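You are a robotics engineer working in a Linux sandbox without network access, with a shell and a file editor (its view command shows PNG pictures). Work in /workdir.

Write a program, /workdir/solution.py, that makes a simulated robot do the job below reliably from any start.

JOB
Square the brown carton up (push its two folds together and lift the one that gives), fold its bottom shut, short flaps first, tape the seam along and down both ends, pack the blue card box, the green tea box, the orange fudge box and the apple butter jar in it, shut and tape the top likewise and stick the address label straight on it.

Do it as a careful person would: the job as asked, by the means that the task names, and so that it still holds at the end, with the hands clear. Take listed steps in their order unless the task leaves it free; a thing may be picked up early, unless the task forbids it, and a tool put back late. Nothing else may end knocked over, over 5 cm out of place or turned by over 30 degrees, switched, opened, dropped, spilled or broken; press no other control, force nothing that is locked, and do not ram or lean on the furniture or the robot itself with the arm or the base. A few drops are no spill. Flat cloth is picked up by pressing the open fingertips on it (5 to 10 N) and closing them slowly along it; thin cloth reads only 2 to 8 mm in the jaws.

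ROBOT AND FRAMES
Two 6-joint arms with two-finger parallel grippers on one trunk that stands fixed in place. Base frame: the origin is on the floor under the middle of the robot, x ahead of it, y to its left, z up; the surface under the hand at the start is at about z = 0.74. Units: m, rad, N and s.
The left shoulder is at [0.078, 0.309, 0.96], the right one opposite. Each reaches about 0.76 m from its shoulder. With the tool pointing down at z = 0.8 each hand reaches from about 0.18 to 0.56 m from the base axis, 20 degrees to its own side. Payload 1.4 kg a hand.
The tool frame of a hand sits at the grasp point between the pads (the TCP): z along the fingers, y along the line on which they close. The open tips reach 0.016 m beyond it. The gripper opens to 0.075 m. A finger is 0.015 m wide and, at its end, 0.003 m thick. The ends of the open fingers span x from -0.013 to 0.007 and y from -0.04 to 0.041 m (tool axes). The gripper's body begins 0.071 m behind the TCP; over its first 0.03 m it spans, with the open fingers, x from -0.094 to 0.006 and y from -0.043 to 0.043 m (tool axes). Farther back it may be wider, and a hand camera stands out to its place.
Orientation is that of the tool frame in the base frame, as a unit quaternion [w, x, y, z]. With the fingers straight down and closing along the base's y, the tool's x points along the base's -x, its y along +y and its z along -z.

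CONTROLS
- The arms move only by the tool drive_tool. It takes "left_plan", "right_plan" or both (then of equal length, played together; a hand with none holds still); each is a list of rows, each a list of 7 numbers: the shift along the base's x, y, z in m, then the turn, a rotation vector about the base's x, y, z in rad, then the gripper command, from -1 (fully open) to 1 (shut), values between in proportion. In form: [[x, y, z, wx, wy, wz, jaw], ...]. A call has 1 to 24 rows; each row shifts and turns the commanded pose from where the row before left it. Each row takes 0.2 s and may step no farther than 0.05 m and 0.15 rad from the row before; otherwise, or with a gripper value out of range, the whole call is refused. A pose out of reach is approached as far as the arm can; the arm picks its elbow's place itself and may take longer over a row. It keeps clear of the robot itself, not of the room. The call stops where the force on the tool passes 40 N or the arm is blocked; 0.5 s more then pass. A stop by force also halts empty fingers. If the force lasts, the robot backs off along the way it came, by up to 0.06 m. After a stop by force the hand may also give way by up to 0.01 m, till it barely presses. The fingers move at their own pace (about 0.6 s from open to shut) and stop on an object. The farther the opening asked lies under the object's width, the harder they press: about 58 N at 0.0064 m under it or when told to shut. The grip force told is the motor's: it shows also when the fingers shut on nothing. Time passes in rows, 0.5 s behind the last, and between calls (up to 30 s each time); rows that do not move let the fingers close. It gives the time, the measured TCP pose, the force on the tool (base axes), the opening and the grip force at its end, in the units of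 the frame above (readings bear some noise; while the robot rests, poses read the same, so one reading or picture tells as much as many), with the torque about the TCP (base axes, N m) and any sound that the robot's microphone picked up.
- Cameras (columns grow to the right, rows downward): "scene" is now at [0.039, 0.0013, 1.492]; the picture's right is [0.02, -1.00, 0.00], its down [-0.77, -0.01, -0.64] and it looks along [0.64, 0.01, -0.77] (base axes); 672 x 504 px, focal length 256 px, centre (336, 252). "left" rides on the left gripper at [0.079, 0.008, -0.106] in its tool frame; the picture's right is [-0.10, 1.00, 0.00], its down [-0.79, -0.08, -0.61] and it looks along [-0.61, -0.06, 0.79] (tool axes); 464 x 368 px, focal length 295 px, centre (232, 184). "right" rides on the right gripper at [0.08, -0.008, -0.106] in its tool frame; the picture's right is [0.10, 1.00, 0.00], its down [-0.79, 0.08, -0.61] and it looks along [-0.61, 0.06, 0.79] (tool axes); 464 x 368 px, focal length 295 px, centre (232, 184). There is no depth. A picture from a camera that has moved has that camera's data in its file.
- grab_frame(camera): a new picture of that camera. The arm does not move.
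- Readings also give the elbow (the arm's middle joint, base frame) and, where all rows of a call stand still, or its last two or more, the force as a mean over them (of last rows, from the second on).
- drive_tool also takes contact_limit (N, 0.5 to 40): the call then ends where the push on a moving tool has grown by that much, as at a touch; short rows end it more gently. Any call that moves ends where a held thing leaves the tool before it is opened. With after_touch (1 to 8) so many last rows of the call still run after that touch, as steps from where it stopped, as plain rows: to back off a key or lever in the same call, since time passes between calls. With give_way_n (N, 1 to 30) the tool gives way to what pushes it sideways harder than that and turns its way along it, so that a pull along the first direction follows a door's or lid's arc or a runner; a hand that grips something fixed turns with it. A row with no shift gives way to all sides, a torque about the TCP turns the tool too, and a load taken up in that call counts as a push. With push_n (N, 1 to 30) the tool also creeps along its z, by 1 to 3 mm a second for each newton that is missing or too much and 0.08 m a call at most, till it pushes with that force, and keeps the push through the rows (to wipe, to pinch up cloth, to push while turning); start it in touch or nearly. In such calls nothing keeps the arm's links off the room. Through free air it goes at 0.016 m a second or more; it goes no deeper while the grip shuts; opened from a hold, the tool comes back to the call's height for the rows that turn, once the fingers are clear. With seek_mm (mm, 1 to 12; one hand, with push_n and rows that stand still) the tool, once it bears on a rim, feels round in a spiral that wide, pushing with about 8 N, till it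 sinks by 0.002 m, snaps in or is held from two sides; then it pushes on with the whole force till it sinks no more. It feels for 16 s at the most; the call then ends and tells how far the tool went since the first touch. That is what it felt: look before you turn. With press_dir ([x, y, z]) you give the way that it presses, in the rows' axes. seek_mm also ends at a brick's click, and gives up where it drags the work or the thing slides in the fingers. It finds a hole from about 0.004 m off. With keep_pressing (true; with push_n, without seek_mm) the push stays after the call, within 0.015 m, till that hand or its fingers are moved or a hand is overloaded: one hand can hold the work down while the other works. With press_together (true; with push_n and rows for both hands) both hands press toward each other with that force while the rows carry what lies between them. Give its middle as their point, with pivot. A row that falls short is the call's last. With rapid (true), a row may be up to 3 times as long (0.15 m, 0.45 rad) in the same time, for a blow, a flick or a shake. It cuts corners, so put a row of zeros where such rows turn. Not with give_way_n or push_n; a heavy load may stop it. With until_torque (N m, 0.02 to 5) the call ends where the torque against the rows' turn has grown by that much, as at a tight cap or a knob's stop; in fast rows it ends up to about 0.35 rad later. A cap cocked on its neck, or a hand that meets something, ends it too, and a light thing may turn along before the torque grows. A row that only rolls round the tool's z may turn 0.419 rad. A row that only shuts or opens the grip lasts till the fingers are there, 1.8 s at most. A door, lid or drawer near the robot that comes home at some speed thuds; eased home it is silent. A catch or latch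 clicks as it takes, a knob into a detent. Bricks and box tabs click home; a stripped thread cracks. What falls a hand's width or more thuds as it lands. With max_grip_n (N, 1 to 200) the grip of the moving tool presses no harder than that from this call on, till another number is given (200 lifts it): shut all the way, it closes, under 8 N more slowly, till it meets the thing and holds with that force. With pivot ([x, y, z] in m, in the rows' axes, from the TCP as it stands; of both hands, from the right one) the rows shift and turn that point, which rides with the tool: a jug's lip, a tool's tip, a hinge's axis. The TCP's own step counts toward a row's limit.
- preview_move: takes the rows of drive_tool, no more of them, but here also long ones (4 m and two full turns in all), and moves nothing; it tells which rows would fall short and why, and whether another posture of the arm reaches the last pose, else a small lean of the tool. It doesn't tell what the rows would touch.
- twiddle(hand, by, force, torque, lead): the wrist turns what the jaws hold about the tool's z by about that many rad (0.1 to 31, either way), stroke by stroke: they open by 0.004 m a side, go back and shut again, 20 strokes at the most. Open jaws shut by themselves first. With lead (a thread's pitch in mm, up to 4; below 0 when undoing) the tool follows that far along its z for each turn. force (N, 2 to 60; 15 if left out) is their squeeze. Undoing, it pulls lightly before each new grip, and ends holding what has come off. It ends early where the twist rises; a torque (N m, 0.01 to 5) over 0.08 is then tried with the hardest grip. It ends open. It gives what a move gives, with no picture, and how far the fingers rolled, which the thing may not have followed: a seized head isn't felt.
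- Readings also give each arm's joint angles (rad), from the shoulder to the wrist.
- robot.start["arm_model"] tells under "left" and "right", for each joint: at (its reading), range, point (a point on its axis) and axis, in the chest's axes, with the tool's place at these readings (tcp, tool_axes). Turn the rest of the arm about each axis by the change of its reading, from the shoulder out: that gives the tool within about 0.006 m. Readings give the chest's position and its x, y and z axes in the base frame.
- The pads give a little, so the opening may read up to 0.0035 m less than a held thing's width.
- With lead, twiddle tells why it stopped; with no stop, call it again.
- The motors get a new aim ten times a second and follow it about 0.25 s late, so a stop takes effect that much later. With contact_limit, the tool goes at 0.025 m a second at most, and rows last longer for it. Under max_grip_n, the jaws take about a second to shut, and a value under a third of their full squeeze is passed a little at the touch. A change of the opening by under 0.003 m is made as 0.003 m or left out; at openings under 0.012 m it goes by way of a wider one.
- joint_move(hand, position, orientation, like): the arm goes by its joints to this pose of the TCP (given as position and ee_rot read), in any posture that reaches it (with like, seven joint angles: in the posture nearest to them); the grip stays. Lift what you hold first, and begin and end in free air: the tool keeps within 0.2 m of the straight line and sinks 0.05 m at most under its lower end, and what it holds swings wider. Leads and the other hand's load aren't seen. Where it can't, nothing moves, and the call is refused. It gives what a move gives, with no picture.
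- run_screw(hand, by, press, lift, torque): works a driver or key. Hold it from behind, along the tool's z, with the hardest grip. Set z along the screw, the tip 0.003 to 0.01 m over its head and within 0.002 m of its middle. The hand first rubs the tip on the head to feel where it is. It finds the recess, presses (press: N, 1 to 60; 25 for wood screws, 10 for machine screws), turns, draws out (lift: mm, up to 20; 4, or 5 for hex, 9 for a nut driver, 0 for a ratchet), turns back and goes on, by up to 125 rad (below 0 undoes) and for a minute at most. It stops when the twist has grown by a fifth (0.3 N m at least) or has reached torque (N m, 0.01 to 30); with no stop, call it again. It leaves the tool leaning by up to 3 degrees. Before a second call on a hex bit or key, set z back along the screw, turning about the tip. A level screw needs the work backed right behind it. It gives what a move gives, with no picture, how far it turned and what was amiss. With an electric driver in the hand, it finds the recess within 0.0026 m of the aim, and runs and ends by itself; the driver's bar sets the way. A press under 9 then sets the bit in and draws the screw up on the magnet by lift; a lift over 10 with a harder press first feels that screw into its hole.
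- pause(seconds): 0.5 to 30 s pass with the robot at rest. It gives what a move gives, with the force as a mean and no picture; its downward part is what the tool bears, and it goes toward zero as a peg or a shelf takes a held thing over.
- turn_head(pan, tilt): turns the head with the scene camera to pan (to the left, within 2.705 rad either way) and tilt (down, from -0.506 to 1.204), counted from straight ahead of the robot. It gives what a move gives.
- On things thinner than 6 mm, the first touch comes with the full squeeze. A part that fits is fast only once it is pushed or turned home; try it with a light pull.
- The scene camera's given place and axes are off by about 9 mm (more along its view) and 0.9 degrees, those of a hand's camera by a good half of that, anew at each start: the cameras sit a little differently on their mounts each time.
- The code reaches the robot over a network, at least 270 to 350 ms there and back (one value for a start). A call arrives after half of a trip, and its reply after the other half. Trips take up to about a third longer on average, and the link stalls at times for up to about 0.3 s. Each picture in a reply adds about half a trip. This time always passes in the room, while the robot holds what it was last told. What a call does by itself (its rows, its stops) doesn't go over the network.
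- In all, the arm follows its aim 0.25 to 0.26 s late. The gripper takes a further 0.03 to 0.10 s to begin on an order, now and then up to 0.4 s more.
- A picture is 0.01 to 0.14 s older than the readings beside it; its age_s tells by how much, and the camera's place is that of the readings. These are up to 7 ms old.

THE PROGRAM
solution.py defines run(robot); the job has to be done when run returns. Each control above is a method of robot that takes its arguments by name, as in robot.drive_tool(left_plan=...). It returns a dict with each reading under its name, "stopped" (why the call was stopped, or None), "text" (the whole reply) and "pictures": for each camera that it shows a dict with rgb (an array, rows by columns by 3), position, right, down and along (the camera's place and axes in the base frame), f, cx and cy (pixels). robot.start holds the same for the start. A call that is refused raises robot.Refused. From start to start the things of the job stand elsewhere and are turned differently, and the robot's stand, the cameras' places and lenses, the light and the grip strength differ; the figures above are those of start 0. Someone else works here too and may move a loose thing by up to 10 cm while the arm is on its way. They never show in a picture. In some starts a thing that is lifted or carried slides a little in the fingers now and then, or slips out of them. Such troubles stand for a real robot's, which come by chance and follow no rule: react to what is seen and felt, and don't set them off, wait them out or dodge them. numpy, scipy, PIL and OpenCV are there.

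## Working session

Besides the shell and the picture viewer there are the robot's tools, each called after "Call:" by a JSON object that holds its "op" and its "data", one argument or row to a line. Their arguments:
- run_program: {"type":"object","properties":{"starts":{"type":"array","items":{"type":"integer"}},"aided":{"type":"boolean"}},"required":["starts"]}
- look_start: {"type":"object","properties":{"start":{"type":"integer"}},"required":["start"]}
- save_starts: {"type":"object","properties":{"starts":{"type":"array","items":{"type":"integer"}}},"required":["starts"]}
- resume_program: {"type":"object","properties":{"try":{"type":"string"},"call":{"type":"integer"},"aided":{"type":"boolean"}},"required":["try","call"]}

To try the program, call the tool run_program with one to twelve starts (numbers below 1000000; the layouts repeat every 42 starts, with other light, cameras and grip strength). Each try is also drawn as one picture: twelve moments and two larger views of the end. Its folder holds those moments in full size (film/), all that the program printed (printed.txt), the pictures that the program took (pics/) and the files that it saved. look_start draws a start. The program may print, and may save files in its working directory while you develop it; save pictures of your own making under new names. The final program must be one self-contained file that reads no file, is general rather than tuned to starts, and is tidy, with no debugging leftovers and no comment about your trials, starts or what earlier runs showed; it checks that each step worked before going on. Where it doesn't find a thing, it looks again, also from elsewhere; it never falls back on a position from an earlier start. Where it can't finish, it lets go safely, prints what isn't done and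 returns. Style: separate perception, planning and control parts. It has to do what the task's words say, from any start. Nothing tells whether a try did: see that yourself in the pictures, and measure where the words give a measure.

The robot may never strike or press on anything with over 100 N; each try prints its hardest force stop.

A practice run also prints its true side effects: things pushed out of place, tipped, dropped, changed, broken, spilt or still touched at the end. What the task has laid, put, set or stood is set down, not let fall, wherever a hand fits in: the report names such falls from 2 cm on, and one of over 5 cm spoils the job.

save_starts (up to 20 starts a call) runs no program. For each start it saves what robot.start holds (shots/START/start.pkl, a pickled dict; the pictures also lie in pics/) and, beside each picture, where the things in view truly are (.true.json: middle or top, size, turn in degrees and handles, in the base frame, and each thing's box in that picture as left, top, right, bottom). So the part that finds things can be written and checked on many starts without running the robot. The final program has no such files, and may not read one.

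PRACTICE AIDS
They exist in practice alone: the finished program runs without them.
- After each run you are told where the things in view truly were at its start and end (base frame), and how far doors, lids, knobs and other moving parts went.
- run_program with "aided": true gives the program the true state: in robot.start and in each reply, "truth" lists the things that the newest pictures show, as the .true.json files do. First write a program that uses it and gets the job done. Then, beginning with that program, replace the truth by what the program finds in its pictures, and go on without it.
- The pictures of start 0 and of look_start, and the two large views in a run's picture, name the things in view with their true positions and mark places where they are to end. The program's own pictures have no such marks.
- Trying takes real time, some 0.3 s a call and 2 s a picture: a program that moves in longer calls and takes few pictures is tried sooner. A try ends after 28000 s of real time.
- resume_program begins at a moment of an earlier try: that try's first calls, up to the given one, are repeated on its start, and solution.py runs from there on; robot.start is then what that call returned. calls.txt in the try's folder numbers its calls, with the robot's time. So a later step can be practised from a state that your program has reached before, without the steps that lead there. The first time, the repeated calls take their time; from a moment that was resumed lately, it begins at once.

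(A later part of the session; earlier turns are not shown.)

View /workdir/runs/069_start19/film.png

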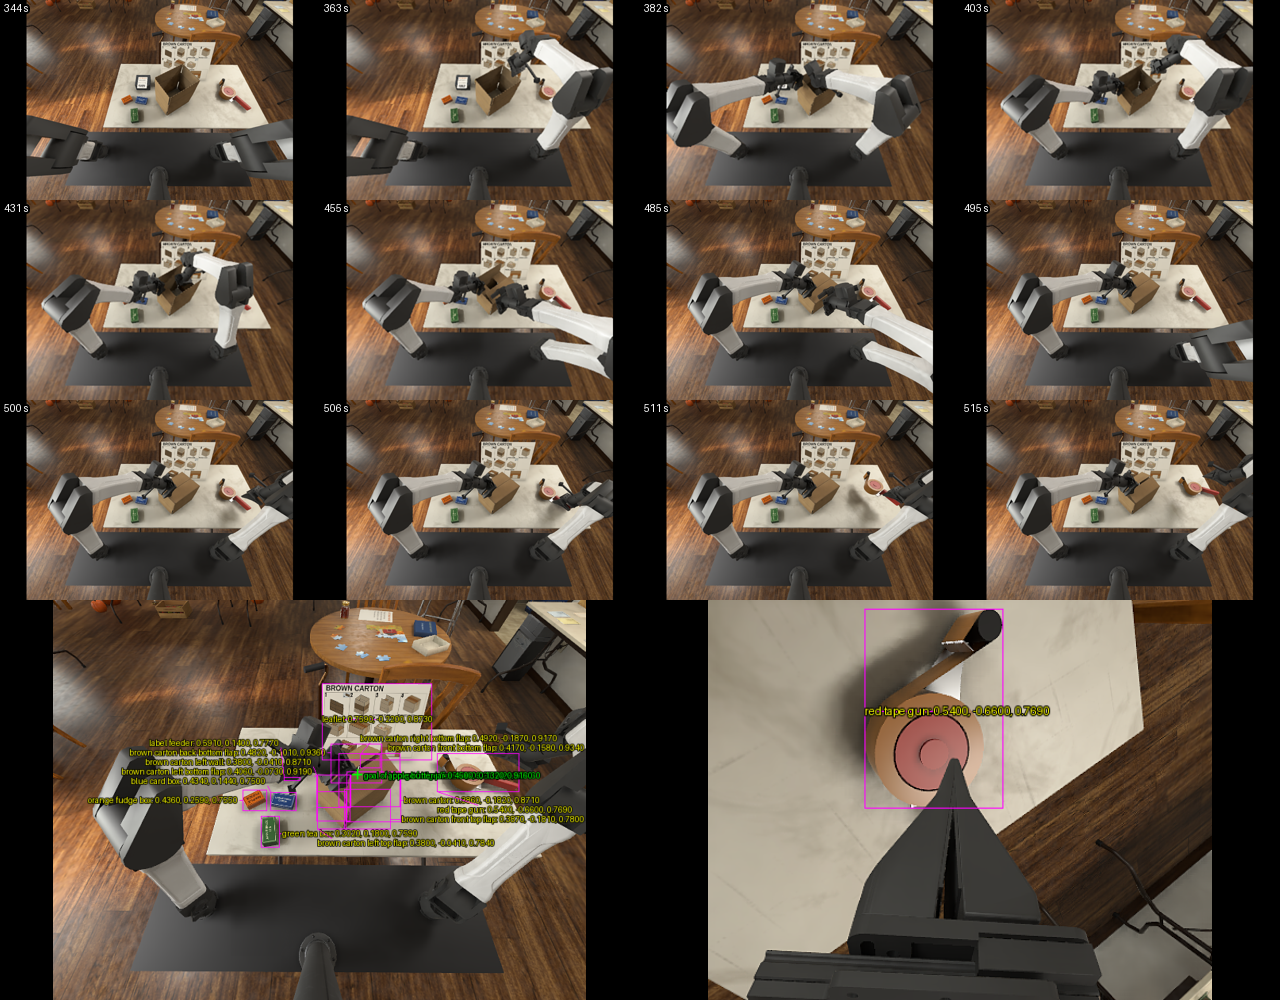

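```bash
cd /workdir && python tr.py 069 236 246 r; python - <<'E'
from dv import *
import core
from core import *
import pickle
for s,L in logs('069'):
    for e in L:
        t=e['T'].get('red tape gun')
        if t: print(e['n'],e['camera'],{k:(np.round(v,3).tolist() if not isinstance(v,str) else v) for k,v in t.items() if k not in('box','name')}, e['right_finger_gap'],e['right_finger_force'])
C=pickle.load(open('runs/069_start19/calls.pkl','rb'))
for n,name,r,*x in C[-8:]: print(n,name,r.get('right_finger_gap'),r.get('right_finger_force'),r.get('right_joint angles'),r.get('heard'),r.get('right_wrist_torque'))
E
python mont.py v/a.png 3 1 runs/069_start19/film/09_506s.png runs/069_start19/film/10_511s.png runs/069_start19/film/11_515s.png
```

```text
237 503s | [ 435 -618  807] F[0 0 0] g62  
238 504s | [ 435 -618  760] F[0 0 1] g62  
239 506s | [ 435 -617  749] F[-5  5  1] g62  
241 508s | [ 439 -620  749] F[ 2 -2  0] g22  
242 509s | [ 438 -621  749] F[ 2 -1  0] g22  
243 510s | [ 435 -615  844] F[ 0  1 -5] g22  
245 515s | [ 520 -573  936] F[0 0 0] g0 stopped in row 6 (right hand): the held thing left the tool; the commanded pose is now the measured one 
235 scene {'centre': [0.475, -0.582, 0.769], 'size': [0.307, 0.125, 0.058], 'yaw': 32.0, 'tilt': 0, 'foot_top_z': [0.74, 0.798], 'handles': [[0.405, -0.646, 0.769]]} 0.0622 0.0
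236 right {'centre': [0.475, -0.582, 0.769], 'size': [0.307, 0.125, 0.058], 'yaw': 32.0, 'tilt': 0, 'foot_top_z': [0.74, 0.798], 'handles': [[0.405, -0.646, 0.769]]} 0.0622 0.0
240 scene {'centre': [0.475, -0.582, 0.769], 'size': [0.307, 0.125, 0.058], 'yaw': 32.0, 'tilt': 0, 'foot_top_z': [0.74, 0.798], 'handles': [[0.405, -0.646, 0.769]]} 0.0622 0.1
244 scene {'centre': [0.467, -0.571, 0.862], 'size': [0.307, 0.125, 0.058], 'yaw': 33.0, 'tilt': 1, 'foot_top_z': [0.831, 0.894], 'handles': [[0.398, -0.637, 0.863]]} 0.0218 60.1
238 drive_tool 0.0622 0.0 [-0.86, 0.942, 0.0, 1.271, 0.838, 1.428, 1.719] None [-0.01, 0.03, 0.02]
239 drive_tool 0.0622 0.1 [-0.859, 0.962, 0.0, 1.281, 0.81, 1.428, 1.721] None [-0.06, 0.04, -0.02]
240 grab_frame None None None None None
241 drive_tool 0.0218 59.5 [-0.857, 0.962, 0.0, 1.281, 0.792, 1.428, 1.728] None [0.01, 0.27, -0.01]
242 drive_tool 0.0218 59.8 [-0.859, 0.956, 0.0, 1.292, 0.782, 1.428, 1.73] None [0.02, 0.27, -0.02]
243 drive_tool 0.0218 60.1 [-0.857, 0.84, 0.0, 1.112, 1.114, 1.428, 1.723] None [-0.25, 0.14, 0.0]
244 grab_frame None None None None None
245 drive_tool 0.0 43.4 [-0.745, 0.688, 0.0, 1.127, 0.901, 1.213, 1.401] None [0.0, 0.0, 0.02]
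```

```bash
cd /workdir && cat src/40_perception.py
```

```text
# ======================================================================================
# Perception
# ======================================================================================

def ramp(values, zero, one):
    return np.clip((values - zero) / (one - zero), 0, 1)


def filled(likeness):
    """The likeness with the print on its patches taken as part of them."""
    patches = cv2.morphologyEx(np.uint8(likeness > 0.5), cv2.MORPH_CLOSE, np.ones((3, 3)))
    cv2.drawContours(patches, cv2.findContours(patches, cv2.RETR_EXTERNAL, cv2.CHAIN_APPROX_SIMPLE)[0], -1, 1, -1)
    return np.maximum(likeness, cv2.erode(patches, np.ones((3, 3))))


@dataclass
class Camera(Frame):
    focal: float
    centre: np.ndarray

    @staticmethod
    def of(picture):
        return Camera(V(*picture['position']), np.c_[picture['right'], picture['down'], picture['along']],
                      picture['f'], V(picture['cx'], picture['cy']) - 0.5)

    def adjusted(self, errors):
        """The camera shifted and turned in its own axes."""
        return replace(self, origin=self.place(errors[:3]), axes=self.axes @ turn_of(errors[3:6]))

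    def project(self, points):
        local = self.local(points)
        return self.centre + self.focal * local[..., :2] / np.maximum(local[..., 2:], 0.02)

    def ground(self, pixels, z=TABLE_Z):
        u, v = np.moveaxis((pixels - self.centre) / self.focal, -1, 0)
        rays = self.along(u, v, 1)
        return self.origin + rays * ((z - self.origin[2]) / np.minimum(rays[..., 2:], -1e-3))


class View(Camera):
    """One picture, with its camera and with its colours told relative to the table's."""

    def __init__(self, camera, rgb):
        super().__init__(camera.origin, camera.axes, camera.focal, camera.centre)
        rgb = np.asarray(rgb, np.float32)
        self.shape = rgb.shape[:2]
        self.hidden = np.zeros(self.shape, bool)
        sample = rgb[self.mask([BASE.box((0.3, -0.6, TABLE_Z), (0.6, 0.35, TABLE_Z)).corners()])]
        sample = sample if len(sample) > 500 else rgb.reshape(-1, 3)
        pale = sample[sample.max(1) < 1.4 * sample.min(1) + 2]
        pale = pale if len(pale) > 100 else sample
        self.tone = rgb / np.median(pale[pale.mean(1) >= np.percentile(pale.mean(1), 50)], 0)
        self.light = self.tone.mean(2)
        self.tint = -np.diff(np.log(self.tone + 0.03))

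    def pixels(self, points):
        """Rows and columns in which the points are seen."""
        u, v = np.moveaxis(np.clip(self.project(points) + 0.5, 0, V(*self.shape[::-1]) - 1).astype(int), -1, 0)
        return v, u

    def draw(self, canvas, hulls, value=1, corner=0, zoom=1):
        for hull in hulls:
            pixels = np.clip((self.project(hull) - corner + 0.5) * zoom - 0.5, -9000, 9000)
            cv2.fillConvexPoly(canvas, cv2.convexHull(np.int32(np.round(pixels * 16))), value, shift=4)

    def mask(self, hulls, grow=0, dots=np.empty((0, 3))):
        canvas = np.zeros(self.shape, np.uint8)
        self.draw(canvas, hulls)
        canvas[self.pixels(dots)] = 1
        return (cv2.dilate if grow >= 0 else cv2.erode)(canvas, np.ones((2 * abs(grow) + 1,) * 2)) > 0

    def hide(self, centres, radii):
        """Mark what the given balls cover as not seen."""
        canvas = np.zeros(self.shape, np.uint8)
        rim = np.c_[disc(1, 0)[:, :2], np.zeros(16)] @ self.axes.T
        self.draw(canvas, [centre + rim * (1.1 * radius + 0.007) for centre, radius in zip(centres, radii)
                           if (centre - self.origin) @ self.axes[:, 2] > radius + 0.03])
        self.hidden |= cv2.morphologyEx(canvas, cv2.MORPH_CLOSE, np.ones((7, 7))) > 0

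    def brown(self):
        return ramp(self.tint.sum(-1), 0.1, 0.32)

    def dark(self):
        """Black, or a dark bluish grey, but not a shadow."""
        bluish = ramp(self.light, 0.7, 0.5) * ramp(self.tint.sum(-1), -0.02, -0.1)
        return np.maximum(ramp(self.light, 0.38, 0.26), bluish) * ramp(length(self.tint), 0.45, 0.3)

    def pale(self):
        return ramp(length(self.tint), 0.2, 0.1) * ramp(self.light, 0.4, 0.6)

    def red(self):
        return ramp(self.tint[..., 0] - np.abs(self.tint[..., 1]), 0.15, 0.45)

    def tinted(self, tint, spread, least):
        """How much each pixel has the hue of a tint, and at least the given share of its strength."""
        tint = V(*tint)
        share = self.tint @ tint / np.dot(tint, tint)
        askew = length(self.tint - share[..., None] * tint) / length(tint)
        return (ramp(share, least - 0.12, least + 0.12)
                * ramp(askew / np.maximum(share, 0.3), spread + 0.1, spread - 0.1))

    def plain(self):
        """Where the picture is bright and of one colour for some way round."""
        smooth, window = cv2.GaussianBlur(np.float32(self.tone), (0, 0), 1.2), np.ones((19, 19))
        spread = (cv2.dilate(smooth, window) - cv2.erode(smooth, window)).max(-1)
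        return (spread < 0.3 * self.light) & (self.light > 0.4) & ~self.hidden

    def blobs(self, likeness, z, smallest):
        """Places on a level of the patches that are alike, the largest first."""
        found = cv2.morphologyEx(np.uint8((likeness > 0.5) & ~self.hidden), cv2.MORPH_CLOSE, np.ones((3, 3)))
        _, _, stats, centres = cv2.connectedComponentsWithStats(found)
        places = self.ground(centres[1:], z)
        areas = stats[1:, cv2.CC_STAT_AREA] * (length(places - self.origin) / self.focal) ** 2
        return [places[i] for i in np.argsort(-areas) if areas[i] > smallest]


class Fit:
    """Fits the outline of a thing to evidence that is 1 on it, -1 off it and 0 where unknown."""

    def __init__(self, view, evidence, things, margin=0.05):
        self.view = view
        points = np.vstack([hull for thing in things for hull in thing.hulls()])
        pixels = view.project(points)
        pad = margin * view.focal / length(points.mean(0) - view.origin)
        size = V(*view.shape[::-1])
        self.corner = np.clip(pixels.min(0) - pad, 0, size - 2).astype(int)
        (u0, v0), (u1, v1) = self.corner, np.clip(pixels.max(0) + pad, self.corner + 2, size).astype(int)
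        self.zoom = int(np.clip(500 / max(u1 - u0, v1 - v0), 1, 5))
        crop = cv2.GaussianBlur(np.float32(np.where(view.hidden, 0, evidence)[v0:v1, u0:u1]), (0, 0), 0.9)
        self.evidence = cv2.resize(crop, None, fx=self.zoom, fy=self.zoom, interpolation=cv2.INTER_LINEAR)

    def outline(self, thing):
        canvas = np.zeros(self.evidence.shape, np.uint8)
        self.view.draw(canvas, thing.hulls(), 1, self.corner, self.zoom)
        self.view.draw(canvas, thing.holes(), 0, self.corner, self.zoom)
        return canvas

    def score(self, thing):
        """Evidence within the outline, in pixels."""
        canvas = self.outline(thing)
        return cv2.mean(self.evidence, canvas)[0] * cv2.countNonZero(canvas) / self.zoom ** 2

    def quality(self, thing):
        """Mean evidence within the outline, and the share of a band round it that speaks against it."""
        canvas = self.outline(thing)
        inner, outer = (cv2.dilate(canvas, np.ones((2 * n * self.zoom + 1,) * 2)) for n in (1, 4))
        return cv2.mean(self.evidence, canvas)[0], cv2.mean(np.maximum(self.evidence, 0), outer - inner)[0]

    def refine(self, guesses, steps, keep=3, stiffness=0.0, rounds=5):
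        """Climb from the best guesses by steps in the named fields, which halve each round."""
        names, sizes = list(steps), V(*steps.values())
        random = np.random.default_rng(0)
        results = []
        for guess in sorted(guesses, key=self.score, reverse=True)[:keep]:
            start = V(*[getattr(guess, name) for name in names])

            def varied(offset):
                return replace(guess, **dict(zip(names, start + offset * sizes)))

            def merit(offset):
                return self.score(varied(offset)) - np.sum(stiffness * offset ** 2)
            best = np.zeros(len(names))
            top = merit(best)
            for scale in 0.5 ** np.arange(rounds):
                for _ in range(12):
                    before = top
                    mixed = random.normal(size=(len(names), len(names))) / np.sqrt(len(names))
                    for move in np.vstack([np.eye(len(names)), mixed]) * scale:
                        for trial in (best + move, best - move):
                            if (value := merit(trial)) > top:
                                best, top = trial, value
                                break
                    if top < before + 0.05:
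                        break
            results.append((top, varied(best)))
        return max(results, key=lambda result: result[0])[1]


PLACE = dict(x=0.008, y=0.008, yaw=6)


def find_table(view):
    guesses = [Table(x, y, 0) for x in np.arange(0.1, 0.4, 0.05) for y in np.arange(-0.5, 0.2, 0.05)]
    fit = Fit(view, 2 * filled(view.pale()) - 1, guesses)
    table = fit.refine(guesses, dict(x=0.02, y=0.02, yaw=2), keep=1, rounds=4)
    return table if fit.quality(table)[0] > 0.2 else None


def find_leaflet(view, table):
    evidence = np.where(view.mask(table.hulls(), 1), 0, 2 * filled(view.pale() * (view.light > 0.65)) - 1)
    guesses = [Leaflet(x, y, 0) for x in np.arange(0.45, 0.85, 0.03) for y in np.arange(-0.6, 0.3, 0.04)]
    leaflet = Fit(view, evidence, guesses).refine(guesses, PLACE)
    fit = Fit(view, evidence, [leaflet])
    leaflet = fit.refine([leaflet], PLACE)
    return leaflet if fit.quality(leaflet)[0] > 0.1 else None


def brown_print(view, leaflet):
    """Points of the leaflet that look like card."""
    a, b, d = leaflet.hulls()[0][[0, 1, 2]]
    up, across = np.meshgrid(np.linspace(0, 1, 100), np.linspace(0, 1, 140))
    points = a + np.outer(up, b - a) + np.outer(across, d - a)
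    return points[view.brown()[view.pixels(points)] > 0.3]


def likeness(view, thing):
    """How much each pixel looks like a good, the feeder or the gun."""
    if isinstance(thing, Good):
        return filled(view.tinted(thing.tint, *thing.tolerance))
    return view.dark() if isinstance(thing, Feeder) else filled(view.red())


def guesses_at(thing, place):
    """Ways in which a thing can lie so that a patch of its colour is at the place."""
    if isinstance(thing, Good):
        yaws, offsets = [0] if thing.round else range(0, 180, 15), [NIL]
    elif isinstance(thing, Feeder):
        yaws, offsets = range(-75, 76, 15), [V(x, y, 0) for x in (-0.015, 0, 0.015) for y in (-0.015, 0, 0.015)]
    else:
        yaws, offsets = range(-90, 91, 15), [Gun.ROLL, Gun(0, 0, 0).handle().origin * (1, 1, 0)]
    return [replace(thing, x=x, y=y, yaw=yaw) for yaw in yaws for offset in offsets
            for x, y, _ in [place - Rz(yaw) @ offset]]


def find_thing(view, thing, allowed):
    """The best fit of a good, the feeder or the gun at the patches that have its colour."""
    alike = likeness(view, thing)
    height = 0.8 * thing.points()[:, 2].max() + 0.2 * TABLE_Z
    found = []
    for place in [p for p in view.blobs(alike, height, 4e-4) if allowed(p)][:4]:
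        guesses = guesses_at(thing, place)
        fit = Fit(view, 2 * alike - 1, guesses)
        best = fit.refine(guesses, PLACE)
        inside, around = fit.quality(best)
        found.append((inside - 2 * around, best))
    quality, best = max(found, key=lambda pair: pair[0], default=(0, None))
    return best if quality > 0.2 else None


def carton_evidence(view, scene):
    """Brown speaks for the carton only in front of what is pale, since floors and goods can be brown too."""
    evidence = 2 * view.brown() - 1
    others = [box.corners() for thing in scene.things(scene.leaflet, scene.carton) for box in thing.boxes()]
    sure = (view.mask(scene.table.hulls() + scene.leaflet.hulls(), -1)
            & ~view.mask(others, 1, scene.brown_print))
    return np.where(sure, evidence, np.minimum(evidence, 0))


def find_carton(view, scene, shapes, free=None):
    """The best fit of the carton in any of the given shapes, first near their places, then anywhere."""
    evidence = carton_evidence(view, scene)
    anywhere = [replace(shape, x=x, y=y, yaw=yaw) for shape in shapes for x in np.arange(0.25, 0.62, 0.04)
                for y in np.arange(-0.4, 0.12, 0.04) for yaw in range(-40, 61, 20)]
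    for guesses in (shapes, anywhere):
        carton = Fit(view, evidence, guesses, 0.12).refine(guesses, dict(x=0.02, y=0.02, yaw=10), rounds=3)
        fit = Fit(view, evidence, [carton])
        carton = fit.refine([carton], {**PLACE, **(free or {})})
        inside, around = fit.quality(carton)
        if inside > 0.3 and around < 0.08:
            return carton
    return None


def find_fingertip(view, empty, pose, reach):
    """Pixel of the shut fingers' tip, within reach of where it should be, against a view without them."""
    zoom, radius = 5, 9
    expected = view.project(pose.place(TIP))
    corner, size = np.round(expected).astype(int) - radius - reach, 2 * (radius + reach) + 1
    if corner.min() < 0 or (corner + size > view.shape[::-1]).any():
        return None
    window = np.s_[corner[1]:corner[1] + size, corner[0]:corner[0] + size]
    now, before = view.tone[window], empty.tone[window]
    hulls = [pose.place(hull) for hull in SHUT_FINGERS]
    beside = ~view.mask(hulls, 2)[window]
    change = np.float32(length(now - before * np.median(now[beside] / (before[beside] + 1e-3), 0)))
    cover = ramp(change / np.maximum(cv2.dilate(change, np.ones((7, 7))), 0.2), 0.15, 0.7)
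    cover = cv2.resize(np.float32(cover), None, fx=zoom, fy=zoom, interpolation=cv2.INTER_LINEAR)
    shape = np.zeros(cover.shape, np.uint8)
    view.draw(shape, hulls, 1, corner, zoom)
    margin = reach * zoom
    shape = cv2.GaussianBlur(np.float32(shape), (0, 0), 0.6 * zoom)[margin:-margin, margin:-margin]
    middle = len(shape) // 2
    weight = cv2.circle(np.zeros_like(shape), (middle, middle), middle, 1, -1)
    misfit, _, shift, _ = cv2.minMaxLoc(cv2.matchTemplate(cover, shape, cv2.TM_SQDIFF, mask=weight))
    shift = (V(*shift) - margin) / zoom
    good = misfit < 0.25 * (shape * weight).sum() and np.abs(shift).max() < reach
    return expected + shift if good else None


class Calibration:
    """Errors of the scene camera's mount and of the arms, from fingertips seen in pictures.

    The unknowns are of unit spread. With the tool straight down in front of its shoulder, an arm's
    TCP is nearly where it is read, whatever the errors of its joints.
    """

    MOUNT = np.r_[0.006, 0.006, 0.009, np.radians([0.6] * 3)]
    ZEROS = np.radians([0.4, 0.15, 0.15, 2.4, 1.2, 2.7])
    PLACE, NOISE = 0.0015, 0.55

    def __init__(self):
        self.unknowns, self.covariance = np.zeros(24), np.eye(24)
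        self.sightings = []
        self.levers = {}
        for arm in ARMS:
            arm.errors = np.zeros(9)
            self.levers[arm] = arm.jacobian(arm.solve(V(0.33, 0.3 * arm.side, 0.95), DOWN)[0], NIL)

    def camera(self, camera, unknowns=None):
        return camera.adjusted(self.MOUNT * (self.unknowns if unknowns is None else unknowns)[:6])

    def errors(self, arm, unknowns):
        own = unknowns[6:15] if arm is LEFT else unknowns[15:]
        zeros = self.ZEROS * own[:6]
        return np.r_[zeros, self.PLACE * own[6:] - zeros @ self.levers[arm]]

    def pixel(self, unknowns, camera, arm, joints):
        tcp, turn = arm.chain(joints, self.errors(arm, unknowns))[:2]
        return self.camera(camera, unknowns).project(tcp + turn @ TIP)

    def doubt(self, *sighting):
        """Covariance of the pixel at which a fingertip should be seen."""
        centre = self.pixel(self.unknowns, *sighting)
        slopes = np.stack([self.pixel(self.unknowns + step, *sighting) - centre
                           for step in 0.01 * np.eye(24)], -1) / 0.01
        return slopes @ self.covariance @ np.swapaxes(slopes, -1, -2) + self.NOISE ** 2 * np.eye(2)

    def add(self, pixel, *sighting):
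        self.sightings.append((pixel, sighting))

        def residuals(unknowns):
            misses = np.ravel([self.pixel(unknowns, *seen) - at for at, seen in self.sightings])
            return np.r_[unknowns, 2.5 * np.arcsinh(misses / self.NOISE / 2.5)]
        solution = least_squares(residuals, self.unknowns)
        self.unknowns, self.covariance = solution.x, np.linalg.inv(solution.jac.T @ solution.jac)
        for arm in ARMS:
            arm.errors = self.errors(arm, self.unknowns)
```

```bash
cd /workdir && cat src/65_places.py; cat t_places.py why.py t_map.py
```

```text
# ======================================================================================
# Planning: where each step is done
# ======================================================================================

SHUT = dict(near=90.0, right=90.0, far=90.0, left=90.0)


def around(thing, xs, ys, yaws, scales=(0.05, 0.05, 15)):
    """Other places for a thing, each with a cost that grows with its distance."""
    return [(np.sum((V(x - thing.x, y - thing.y, yaw - thing.yaw) / scales) ** 2),
             replace(thing, x=x, y=y, yaw=yaw)) for x in xs for y in ys for yaw in yaws]


def resting(table, points, least):
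    if table.inset(points).min() < least:
        raise Setback('the place is too near the table\'s edge')


def plan_sealing(carton, table, room):
    """Closing and taping the upper end of the standing carton."""
    resting(table, carton.panels()[:4].reshape(-1, 3), -0.005)
    plan = plan_steadying(carton, carton, room)
    short = plan_short_flaps(carton, room, plan.paths[2][-1:])
    return plan + short + plan_long_flaps(carton, room, short.paths[2]) + plan_taping(carton, GUN_GRASP, room)


@dataclass
class Places:
    """The carton as it is to lie or stand for each stage, and the space that the work needs."""
    flat: Carton
    upturned: Carton
    lying: Carton
    upright: Carton
    needed: np.ndarray

    def in_the_way(self, thing, margin=0.02):
        return min((box.distance(self.needed[:, :3]) - self.needed[:, 3]).min() for box in thing.boxes()) < margin


def choose_places(scene):
    """Places for all stages, as if the goods and the gun were out of the way."""
    table, start = scene.table, scene.carton
    loose = [start, scene.gun, *scene.goods.values()]
    room = scene.room(*loose)
    xs, ys = np.arange(0.345, 0.53, 0.015), np.arange(-0.25, -0.02, 0.02)

    def squaring(flat):
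        resting(table, flat.frame.at(V(-0.146, -0.111), V(0, -0.29), 0), 0.012)
        plan = sweep(room, flat.points()) + plan_squaring(flat, room)
        plan += by_either_hand(lambda arm: plan_raising(arm, replace(flat, shear=90), upturned, room))
        return plan if flat is start else plan + plan_drag(start, flat, room)

    def turning(tube):
        resting(table, tube.frame.at(-0.131, V(-0.112, 0.112), 0), 0.008)
        return (plan_tumble(replace(upturned, **SHUT), tube, room)
                + by_either_hand(lambda arm: plan_raising(arm, tube, upright, room)))

    def at_bottom(carton):
        later = plan_tumble(replace(carton, **SHUT), Carton(0.48, -0.12, 5), Room([], []))
        return plan_sealing(carton, table, room) + Plan(cost=later.cost)

    def at_top(carton):
        later = (plan_stowing(GOODS[1], carton, room)
                 + plan_labelling(scene.feeder, replace(carton, **SHUT), scene.room(scene.feeder, *loose)))
        return plan_sealing(carton, table, room) + Plan(cost=later.cost)

    work = Carton(0.43, -0.13, 30, standing=True, shear=90)
    upturned, bottom = cheapest(around(work, xs, ys, (22, 28, 34, 40), (0.08, 0.08, 20)), at_bottom, 25)
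    upright, top = cheapest(around(replace(work, tail_shut=True), xs, ys, (22, 28, 34, 40), (0.08, 0.08, 20)), at_top, 25)
    lying, turn = cheapest(around(Carton(0.46, -0.13, 10, shear=90, tail_shut=True), xs, ys, (-10, 0, 10, 20),
                                  (0.08, 0.08, 30)), turning, 15)
    options = around(replace(start, x=0.45, y=-0.14, yaw=0), xs, ys, range(-15, 16, 5), (0.1, 0.1, 25))
    flat, square = cheapest([(-1.5, start)] + options, squaring, 25)
    needed = (square + bottom + turn + top).swept()
    return Places(flat, upturned, lying, upright, needed[needed[:, 2] - needed[:, 3] < TABLE_Z + 0.09])


def plan_gun_parking(scene, places):
    """The nearest place for the gun where it is out of the way and can be taken up for taping."""
    gun, room = scene.gun, scene.room(scene.gun)
    later = scene.room(scene.gun, scene.carton).holding(*places.upturned.boxes())

    def parking(target):
        resting(scene.table, target.frame.place(np.array([NIL, Gun.ROLL, Gun.CENTRE])), 0.04)
        if places.in_the_way(target):
            raise Setback('there is no place for the tape gun')
        plan = plan_gun_lift(target, later)
        return Plan(cost=plan.cost) + (Plan() if target is gun else plan_gun_slide(gun, target, room))
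    options = around(gun, np.arange(0.4, 0.7, 0.025), np.arange(-0.66, -0.4, 0.025), range(10, 71, 10), (0.15, 0.15, 60))
    return cheapest([(-2, gun)] + options, parking)


def plan_clearing(good, scene, places):
    """The nearest place for a good that is out of the way, and the move there."""
    room = scene.room(good)

    def clearing(target):
        resting(scene.table, target.points(), 0.01)
        if places.in_the_way(target, 0.03) or room.space(target.points()).min() < 0.035:
            raise Setback(f'there is no place for the {good.name}')
        return by_either_hand(lambda arm: plan_move(arm, good, target, room))
    yaws = good.yaw + V(-90, -45, 0, 45, 90)
    return cheapest(around(good, np.arange(0.25, 0.62, 0.025), np.arange(-0.02, 0.46, 0.025), yaws,
                           (0.2, 0.2, 120)), clearing, 6)


def plan_passing(good, scene):
    """A place from which the right hand can pack a good, and the move there."""
    room = scene.room(good)

    def passing(target):
        resting(scene.table, target.points(), 0.005)
        if room.space(target.points()).min() < 0.025:
            raise Setback(f'there is no place for the {good.name}')
        onward = Plan(cost=plan_packing(target, scene.carton, scene.room(good, scene.carton)).cost)
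        return by_either_hand(lambda arm: plan_move(arm, good, target, room)) + onward
    yaws = good.yaw + np.arange(-90, 91, 30)
    return cheapest(around(replace(good, x=0.32, y=0.09), np.arange(0.24, 0.5, 0.025), np.arange(-0.04, 0.2, 0.025),
                           yaws, (0.08, 0.06, 150)), passing, 12)


from core import *
import pickle,time,sys
LAY=pickle.load(open('layouts.pkl','rb'))
def scene(n):
    tb,lf,fd,gun,ct,*G=LAY[n]; ct=Carton(*ct); tb=Table(*tb)
    lf=Leaflet(*lf) if lf else Leaflet(tb.x+.42,tb.y-.02,0)
    gun=Gun(*gun) if gun else Gun(max(tb.x+.36,ct.x+.14),ct.y-.43,0)
    return Scene(tb,lf,None,Feeder(*fd),gun,ct,{g.name:replace(g,x=x,y=y,yaw=w) for g,(x,y,w) in zip(GOODS,G)})
import core,collections
_cheapest=core.cheapest
def cheapest(options,planner,compare=10):
    C=collections.Counter()
    def p(o):
        try: return planner(o)
        except Setback as e: C[str(e)[:60]]+=1; raise
    try: return _cheapest(options,p,compare)
    except Setback:
        if len(options)>2: raise Setback(str(dict(C)))
        raise
core.cheapest=cheapest
f=lambda t:'%2.0f %3.0f %3.0f'%(t.x*100,t.y*100,t.yaw)
if __name__=='__main__':
  for n in map(int,sys.argv[1:]) if sys.argv[1:] else range(42):
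    S=scene(n); t=time.time(); out='%2d '%n
    try:
        P=choose_places(S); out+=' | '.join(f(c) for c in(P.flat,P.upturned,P.lying,P.upright))+(' stay' if P.flat is S.carton else '     ')
        g,pl=plan_gun_parking(S,P); out+=' gun '+('home      ' if g is S.gun else f(g)); S.gun=g; out+=' clear '
        for g in sorted(S.goods.values(),key=lambda g:-g.y):
            if P.in_the_way(g): S.goods[g.name],pl=plan_clearing(g,S,P); out+=g.name[0]+pl.paths[0].arm.name[0].upper()
        S.carton=P.upright; out+=' pack '
        for name in STOWAGE:
            g=S.goods[name]
            try: plan_packing(g,S.carton,S.room(g,S.carton)); out+=name[0]
            except Setback: plan_passing(g,S); out+=name[0].upper()
            del S.goods[name]
    except Setback as e:
        import traceback; out+=' !! %s %s'%(e,[fr.name for fr in traceback.extract_tb(e.__traceback__)][1:3])
    print(out,'%.0fs'%(time.time()-t),flush=True)
import core
from core import *
_choose=core.choose
def explain(costs,*phases):
    arm=phases[0][1].arm
    M=np.array([p.aims()[1].min(-1) for _,p in phases]); m=M.min(0)
    ok=np.flatnonzero(m>.02)
    if not len(ok):
        i=m.argmax(); k=M[:,i].argmin(); q,mm=phases[k][1][i].aims(); j=mm.argmin()
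        print(arm.name,'no reach: best variant',i,'phase',k,'key',j,'margin %.2f'%m[i],q[j].round(2)); return _choose(costs,*phases)
    C=np.array([r.clearance(arm,p[ok].joints()[0],p.gaps.max(),p.held).min(-1) for r,p in phases]); c=C.min(0)
    tot=np.ravel(costs)[ok]+4*np.maximum(1-m[ok]/.25,0)**2+np.where(c>0,tightness(c),100-c*100)
    n=tot.argmin(); i=ok[n]; k=C[:,n].argmin(); r,p=phases[k]; p=p[i]; q=p.joints()[0]; j=r.clearance(arm,q,p.gaps.max(),p.held).argmin()
    ce,ra=arm.balls(q[j],p.gaps.max(),p.held); best=(9,)
    for name,B,skip in(('fix',[PLATFORM,TRUNK],0),('box',r.boxes,0),('touch',r.touched,1)):
        for b,box in enumerate(B):
            d=box.distance(ce)-ra
            if skip: d[:FINGER_BALLS]=9; d[len(HAND):-10]=9
            best=min(best,(round(d.min(),3),name,b,int(d.argmin())))
    for rad,tree in r.balls:
        d=tree.query(ce)[0]-ra-rad-.008; best=min(best,(round(d.min(),3),'arm',0,int(d.argmin())))
    b=best[3]; ball=HAND[b,:3] if b<len(HAND) else 'held' if b<len(ra)-10 else 'link%d'%(b-len(ra)+10)
    print(arm.name,'variant',LAST[:,i,0],'of',len(ok),'own %.1f margin %.2f (ph %d)'%(np.ravel(costs)[i],m[i],M[:,i].argmin()),'phase',k,'key',j,float(best[0]),best[1:3],ball)
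    return _choose(costs,*phases)
_choices=core.choices
def ch(*v):
    global LAST; LAST=_choices(*v); return LAST
def on(): core.choose=explain; core.choices=ch
def off(): core.choose=_choose; core.choices=_choices
if __name__=='__main__':
    import sys,t_map; on()
    for a in sys.argv[1:]:
        n,c=a.split(':'); print('--',a)
        try: print('cost %.1f'%t_map.F[n](Carton(*eval(c))).cost)
        except Setback as e: print(e)
from core import *
import sys,time
np.set_printoptions(precision=3,suppress=True,linewidth=200)
room=Room([],Table(.15,-.2,0).boxes())
def closing(c): return plan_steadying(c,c,room)+(p:=plan_short_flaps(c,room,plan_steadying(c,c,room).paths[2][-1:]))+plan_long_flaps(c,room,p.paths[2])
S=lambda c,shut:replace(c,standing=True,shear=90,tail_shut=shut)
SH=dict(near=90,far=90,left=90,right=90)
def either(f): return cheapest([(0,a) for a in ARMS],f)[1]
F={'steady1':lambda c:plan_steadying(S(c,False),S(c,False),room),'steady2':lambda c:plan_steadying(S(c,True),S(c,True),room),'sq':lambda c:plan_squaring(c,room),
 'raise1':lambda c:either(lambda a:plan_raising(a,replace(c,shear=90),Carton(.435,-.11,34),room)),
 'raise1to':lambda c:either(lambda a:plan_raising(a,Carton(.443,-.15,2,shear=90),c,room)),
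 'raise3':lambda c:either(lambda a:plan_raising(a,replace(c,shear=90,tail_shut=True),Carton(.435,-.15,28),room)),
 'close1':lambda c:closing(S(c,False)),'close2':lambda c:closing(S(c,True)),
 'tape1':lambda c:plan_taping(S(c,False),GUN_GRASP,room),'tape2':lambda c:plan_taping(S(c,True),GUN_GRASP,room),
 'pack':lambda c:sum((plan_packing(replace(g,x=c.x-.08,y=c.y+.24,yaw=120),S(c,True),room) for g in GOODS),Plan()),'label':lambda c:plan_labelling(Feeder(.6,.14,0),replace(S(c,True),**SH),room),
 'gun':lambda c:plan_gun_lift(Gun(c.x+.1,c.y-.4,c.yaw),room),
 'tumble':lambda c:plan_tumble(replace(S(c,False),**SH),Carton(.43,-.11,10),room),
 'tumbleto':lambda c:plan_tumble(replace(S(Carton(.40,-.13,30),False),**SH),c,room)}
def show(name,yaws,xs=np.arange(.33,.52,.03),ys=np.arange(-.04,-.26,-.03)):
    t=time.time(); print(name,'yaws',yaws,'y',ys)
    for x in xs:
        row=[]
        for yaw in yaws:
            for y in ys:
                try: row.append('%3.0f'%F[name](Carton(x,y,yaw)).cost)
                except Setback as e: e=str(e); row.append(' '+('l' if 'left' in e else 'r' if 'right' in e else 't')+('#' if 'room' in e else '.'))
            row.append(' |')
        print('%.2f'%x,''.join(row))
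    print('%.2f s each'%((time.time()-t)/len(xs)/len(ys)/len(yaws)))
if __name__=='__main__':
    for a in sys.argv[1:]:
        n,y=a.split(':'); show(n,eval(y+','))
```

```bash
cd /workdir && cat > gunoff.py <<'E'
"""gunoff.py RUN : the true gun in the model's tool frame"""
import sys,core
from dv import *
from core import *
for s,L in logs(sys.argv[1]):
  for e in L:
    t=e['T'].get('red tape gun')
    if not t or not .015<e['right_finger_gap']<.03 or e['camera']!='scene': continue
    v,S=view_of(e); P=Frame(*RIGHT.chain(joints(e,RIGHT))[:2]); G=P.axes@GUN_GRASP.axes.T; g=Frame(P.origin-G@GUN_GRASP.origin,G)
    h=g.local(V(*t['handles'][0]))-V(-.234,.0325,.029); c=g.local(V(*t['centre']))-V(-.1405,.0495,.029)
    print(e['n'],'handle',np.int32(h*1000),'centre',np.int32(c*1000),'roller',np.int32((h+(c-h)*2.5)*1000),'gun x',G[:,0].round(2),'z',G[:,2].round(2),t['tilt'],t['yaw'],t['size'])
E
python gunoff.py 069; python gunoff.py 067; python gunoff.py 058
```

```text
244 handle [-3  2 -1] centre [-3  4 -2] roller [-3  8 -4] gun x [ 0.8  0.5 -0. ] z [ 0. -0.  1.] 1 33.0 [0.307, 0.125, 0.058]
244 handle [-4  2 -1] centre [-4  4 -1] roller [-4  8 -1] gun x [ 0.8  0.5 -0. ] z [ 0. -0.  1.] 1 33.0 [0.307, 0.125, 0.058]
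251 handle [-9  0  0] centre [-10   3  -7] roller [-11   7 -17] gun x [-0.  0. -1.] z [-0.5 -0.8 -0. ] 94 67.0 [0.307, 0.125, 0.058]
252 handle [-9  0  0] centre [-10   3  -7] roller [-11   7 -17] gun x [-0.  0. -1.] z [-0.5 -0.8 -0. ] 94 67.0 [0.307, 0.125, 0.058]
258 handle [-8  0  0] centre [-9  2 -7] roller [-10   6 -17] gun x [-0.2  0.1 -1. ] z [-0.5 -0.9  0. ] 93 133.0 [0.307, 0.125, 0.058]
264 handle [-9  0  0] centre [-9  1 -6] roller [-10   5 -16] gun x [-0.1 -0.  -1. ] z [-0.6 -0.8  0. ] 92 81.0 [0.307, 0.125, 0.058]
271 handle [-8  0  0] centre [-9  3 -7] roller [ -9   7 -16] gun x [-0. -0. -1.] z [-0.5 -0.8  0. ] 94 34.0 [0.307, 0.125, 0.058]
274 handle [-8  1  0] centre [-8  3 -8] roller [ -9   6 -18] gun x [-0. -0. -1.] z [-0.5 -0.8  0. ] 94 34.0 [0.307, 0.125, 0.058]
277 handle [-8  1  0] centre [-8  3 -8] roller [ -9   6 -18] gun x [-0. -0. -1.] z [-0.5 -0.8  0. ] 94 34.0 [0.307, 0.125, 0.058]
288 handle [-6  0 -1] centre [-8  3 -9] roller [-10   7 -20] gun x [ 0.5 -0.3 -0.8] z [-0.5 -0.8 -0. ] 94 -23.0 [0.307, 0.125, 0.058]
295 handle [-7 -3 -1] centre [-7  0 -9] roller [ -8   4 -20] gun x [ 0.5 -0.4 -0.8] z [-0.6 -0.8 -0. ] 93 -30.0 [0.307, 0.125, 0.058]
300 handle [-7  0 -2] centre [-9  4 -9] roller [-12  10 -19] gun x [ 0.6 -0.3 -0.8] z [-0.6 -0.8 -0.1] 100 -21.0 [0.307, 0.125, 0.058]
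304 handle [-10  -2  -2] centre [-11   0  -8] roller [-12   2 -18] gun x [-0.  0. -1.] z [-0.5 -0.8 -0. ] 95 52.0 [0.307, 0.125, 0.058]
307 handle [-9 -2 -2] centre [-10   0  -9] roller [-11   2 -19] gun x [-0.  0. -1.] z [-0.5 -0.8 -0. ] 95 52.0 [0.307, 0.125, 0.058]
311 handle [-1  1  3] centre [-2  4 -3] roller [ -4   8 -13] gun x [0.8 0.5 0. ] z [-0.  0.  1.] 4 33.0 [0.307, 0.125, 0.058]
313 handle [-2  1  3] centre [-2  3 -2] roller [ -2   7 -10] gun x [0.8 0.5 0. ] z [-0. -0.  1.] 2 33.0 [0.307, 0.125, 0.058]
```

```bash
cd /workdir && python - <<'E'
from dv import *
ims=[]
for s,L in logs('067'):
    for e in L:
        if e['n'] in (251,271) and e['camera']=='scene':
            ims.append(cv2.resize(e['pic']['rgb'][90:290,330:560],None,fx=3,fy=3,interpolation=cv2.INTER_CUBIC))
mont(ims,2)
E
```

```text
(no output)
```

View /workdir/v/a.png

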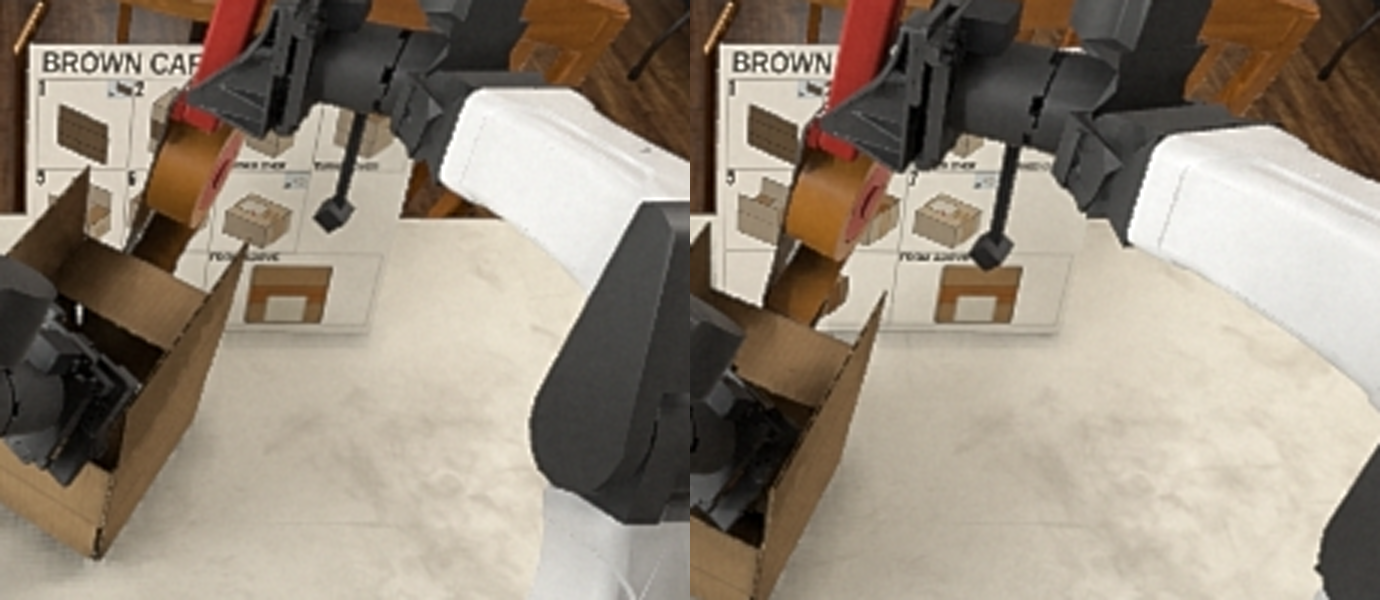

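```bash
cd /workdir
python - <<'E'
import re
def sub(f,a,b,n=1):
    s=open(f).read(); assert s.count(a)>=1,(f,a); open(f,'w').write(s.replace(a,b,n))
sub('src/70_control.py','''                for path in paths:
                    self.restart(path.arm, self.key[path.arm].gaps[0], path.held)
''','''                for arm in ARMS if reply['stopped'] else courses:
                    self.restart(arm, self.key[arm].gaps[0], self.key[arm].held)
''')
sub('src/30_things.py','''@dataclass(frozen=True)
class Carton(Thing):''','''@dataclass(frozen=True)
class HeldGun:
    """The gun in a hand, and how it has slid, tipped and swung from the grasp that was meant."""
    hand: Frame
    meant: Frame
    slid: float = 0.0
    tipped: float = 0.0
    swung: float = 0.0

    @property
    def grasp(self):
        """The tool's frame in the gun's."""
        return Frame(self.meant.origin - V(self.slid, 0, 0), Ry(-self.tipped) @ Rz(-self.swung) @ self.meant.axes)

    def hulls(self):
        """Handle, roll, plate, and the tape from the roll to the roller."""
        roller, roll = disc(0.013, 0.005, 0.053), Gun.ROLL + disc(0.056, 0.005, 0.053)
        plate = np.vstack([disc(0.013, 0), Gun.ROLL + disc(0.03, 0)])
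        parts = BASE.local(Gun(0, 0, 0).handle().corners() - TABLE_Z * UP), roll, plate, np.vstack([roller, roll[3::16]])
        return [self.hand.place(self.grasp.local(part)) for part in parts]

    def holes(self):
        return []


@dataclass(frozen=True)
class Carton(Thing):''')
sub('src/30_things.py','BASE.local(Gun(0, 0, 0).handle().corners() - TABLE_Z * UP)','Gun(0, 0, 0).handle().corners() - TABLE_Z * UP')
sub('src/40_perception.py','''def find_fingertip(''','''def find_held_gun(view, before, gun):
    """How the gun sits in the hand, from what has changed since a view without it."""
    change = ramp(length(view.tint - before.tint) + 0.6 * np.abs(view.light - before.light), 0.15, 0.4)
    fit = Fit(view, np.where(before.hidden, 0, 2 * change - 1), [gun])
    gun = fit.refine([gun], dict(slid=0.005, tipped=3, swung=1.5), stiffness=3)
    return gun if fit.quality(gun)[0] > 0.2 else None


def find_fingertip(''')
E
python build.py && cat > t_held.py <<'E'
import sys,core
from dv import *
from core import *
ims=[]
for s,L in logs(sys.argv[1]):
  L=[e for e in L if e['camera']=='scene']
  for e in L:
    if e['n']==int(sys.argv[2]): before=view_of(e)[0]
  for e in L:
    if str(e['n']) not in sys.argv[3:]: continue
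    v,S=view_of(e); v.hidden[:]=False
    for a in ARMS: v.hide(*a.balls(joints(e,a),e[a.name+'_finger_gap']))
    P=Frame(*RIGHT.chain(joints(e,RIGHT))[:2]); g0=HeldGun(P,GUN_GRASP); g=find_held_gun(v,before,g0)
    t=e['T']['red tape gun']; G=P.axes@g.grasp.axes.T; F=Frame(P.origin-G@g.grasp.origin,G)
    h=F.local(V(*t['handles'][0]))-V(-.234,.0325,.029); c=F.local(V(*t['centre']))-V(-.1405,.0495,.029)
    print(e['n'],'%.1f %.1f %.1f'%(g.slid*1000,g.tipped,g.swung),'left over: handle',np.int32(h*1000),'centre',np.int32(c*1000),'roller',np.int32((h+(c-h)*2.5)*1000))
    change=ramp(length(v.tint-before.tint)+.6*np.abs(v.light-before.light),.15,.4)
    ims.append(overlay(v,e['pic']['rgb'],[(g,(0,255,0))],3)[180:750,1050:1500]); ims.append(overlay(v,np.uint8(np.dstack([change*255]*3)),[(g,(0,255,0))],3)[180:750,1050:1500])
mont(ims,4)
E
python -c "
from dv import *
for s,L in logs('067'): print([(e['n'],e['camera'][0]) for e in L if 225<e['n']<275])"
```

```text
[(227, 's'), (230, 's'), (233, 's'), (235, 's'), (236, 'r'), (240, 's'), (244, 's'), (251, 's'), (252, 's'), (258, 's'), (264, 's'), (271, 's'), (274, 's')]
```

```bash
cd /workdir && python t_held.py 067 233 251 271
```

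```text
251 -7.1 5.2 5.4 left over: handle [-1  4 -4] centre [-1 -1 -3] roller [ 0 -9  0]
271 1.2 4.0 -4.3 left over: handle [-9 -2 -3] centre [-11   6  -3] roller [-14  21  -4]
```

View /workdir/v/a.png

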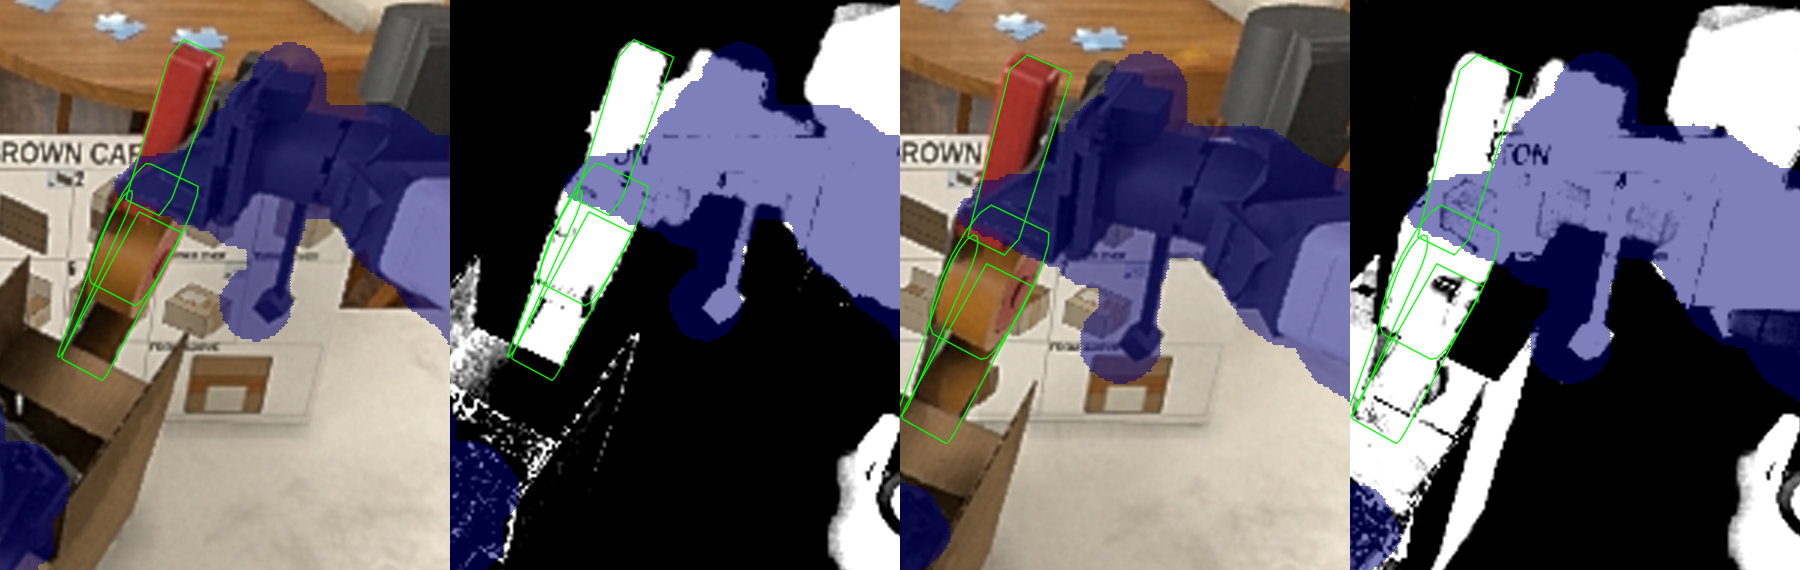

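```bash
cd /workdir && cat > t_arm.py <<'E'
import sys,core
from dv import *
from core import *
ims=[]
for a in sys.argv[1:]:
  run,n=a.split(':')
  for s,L in logs(run):
    for e in L:
        if e['n']==int(n):
            v,S=view_of(e); im=cv2.resize(e['pic']['rgb'],None,fx=2,fy=2,interpolation=cv2.INTER_CUBIC)
            for a in ARMS:
                c,r=a.balls(joints(e,a),e[a.name+'_finger_gap'])
                for p,q in zip(c[len(HAND)-5:],r[len(HAND)-5:]):
                    cv2.circle(im,tuple(np.int32(v.project(p)*2+1)),int(2*q*v.focal/v.local(p)[2]),(0,255,0),1,cv2.LINE_AA)
            ims.append(im[100:800,400:1344])
mont(ims,2)
E
python t_arm.py 067:251 068:166 068:193 068:227
```

```text
(no output)
```

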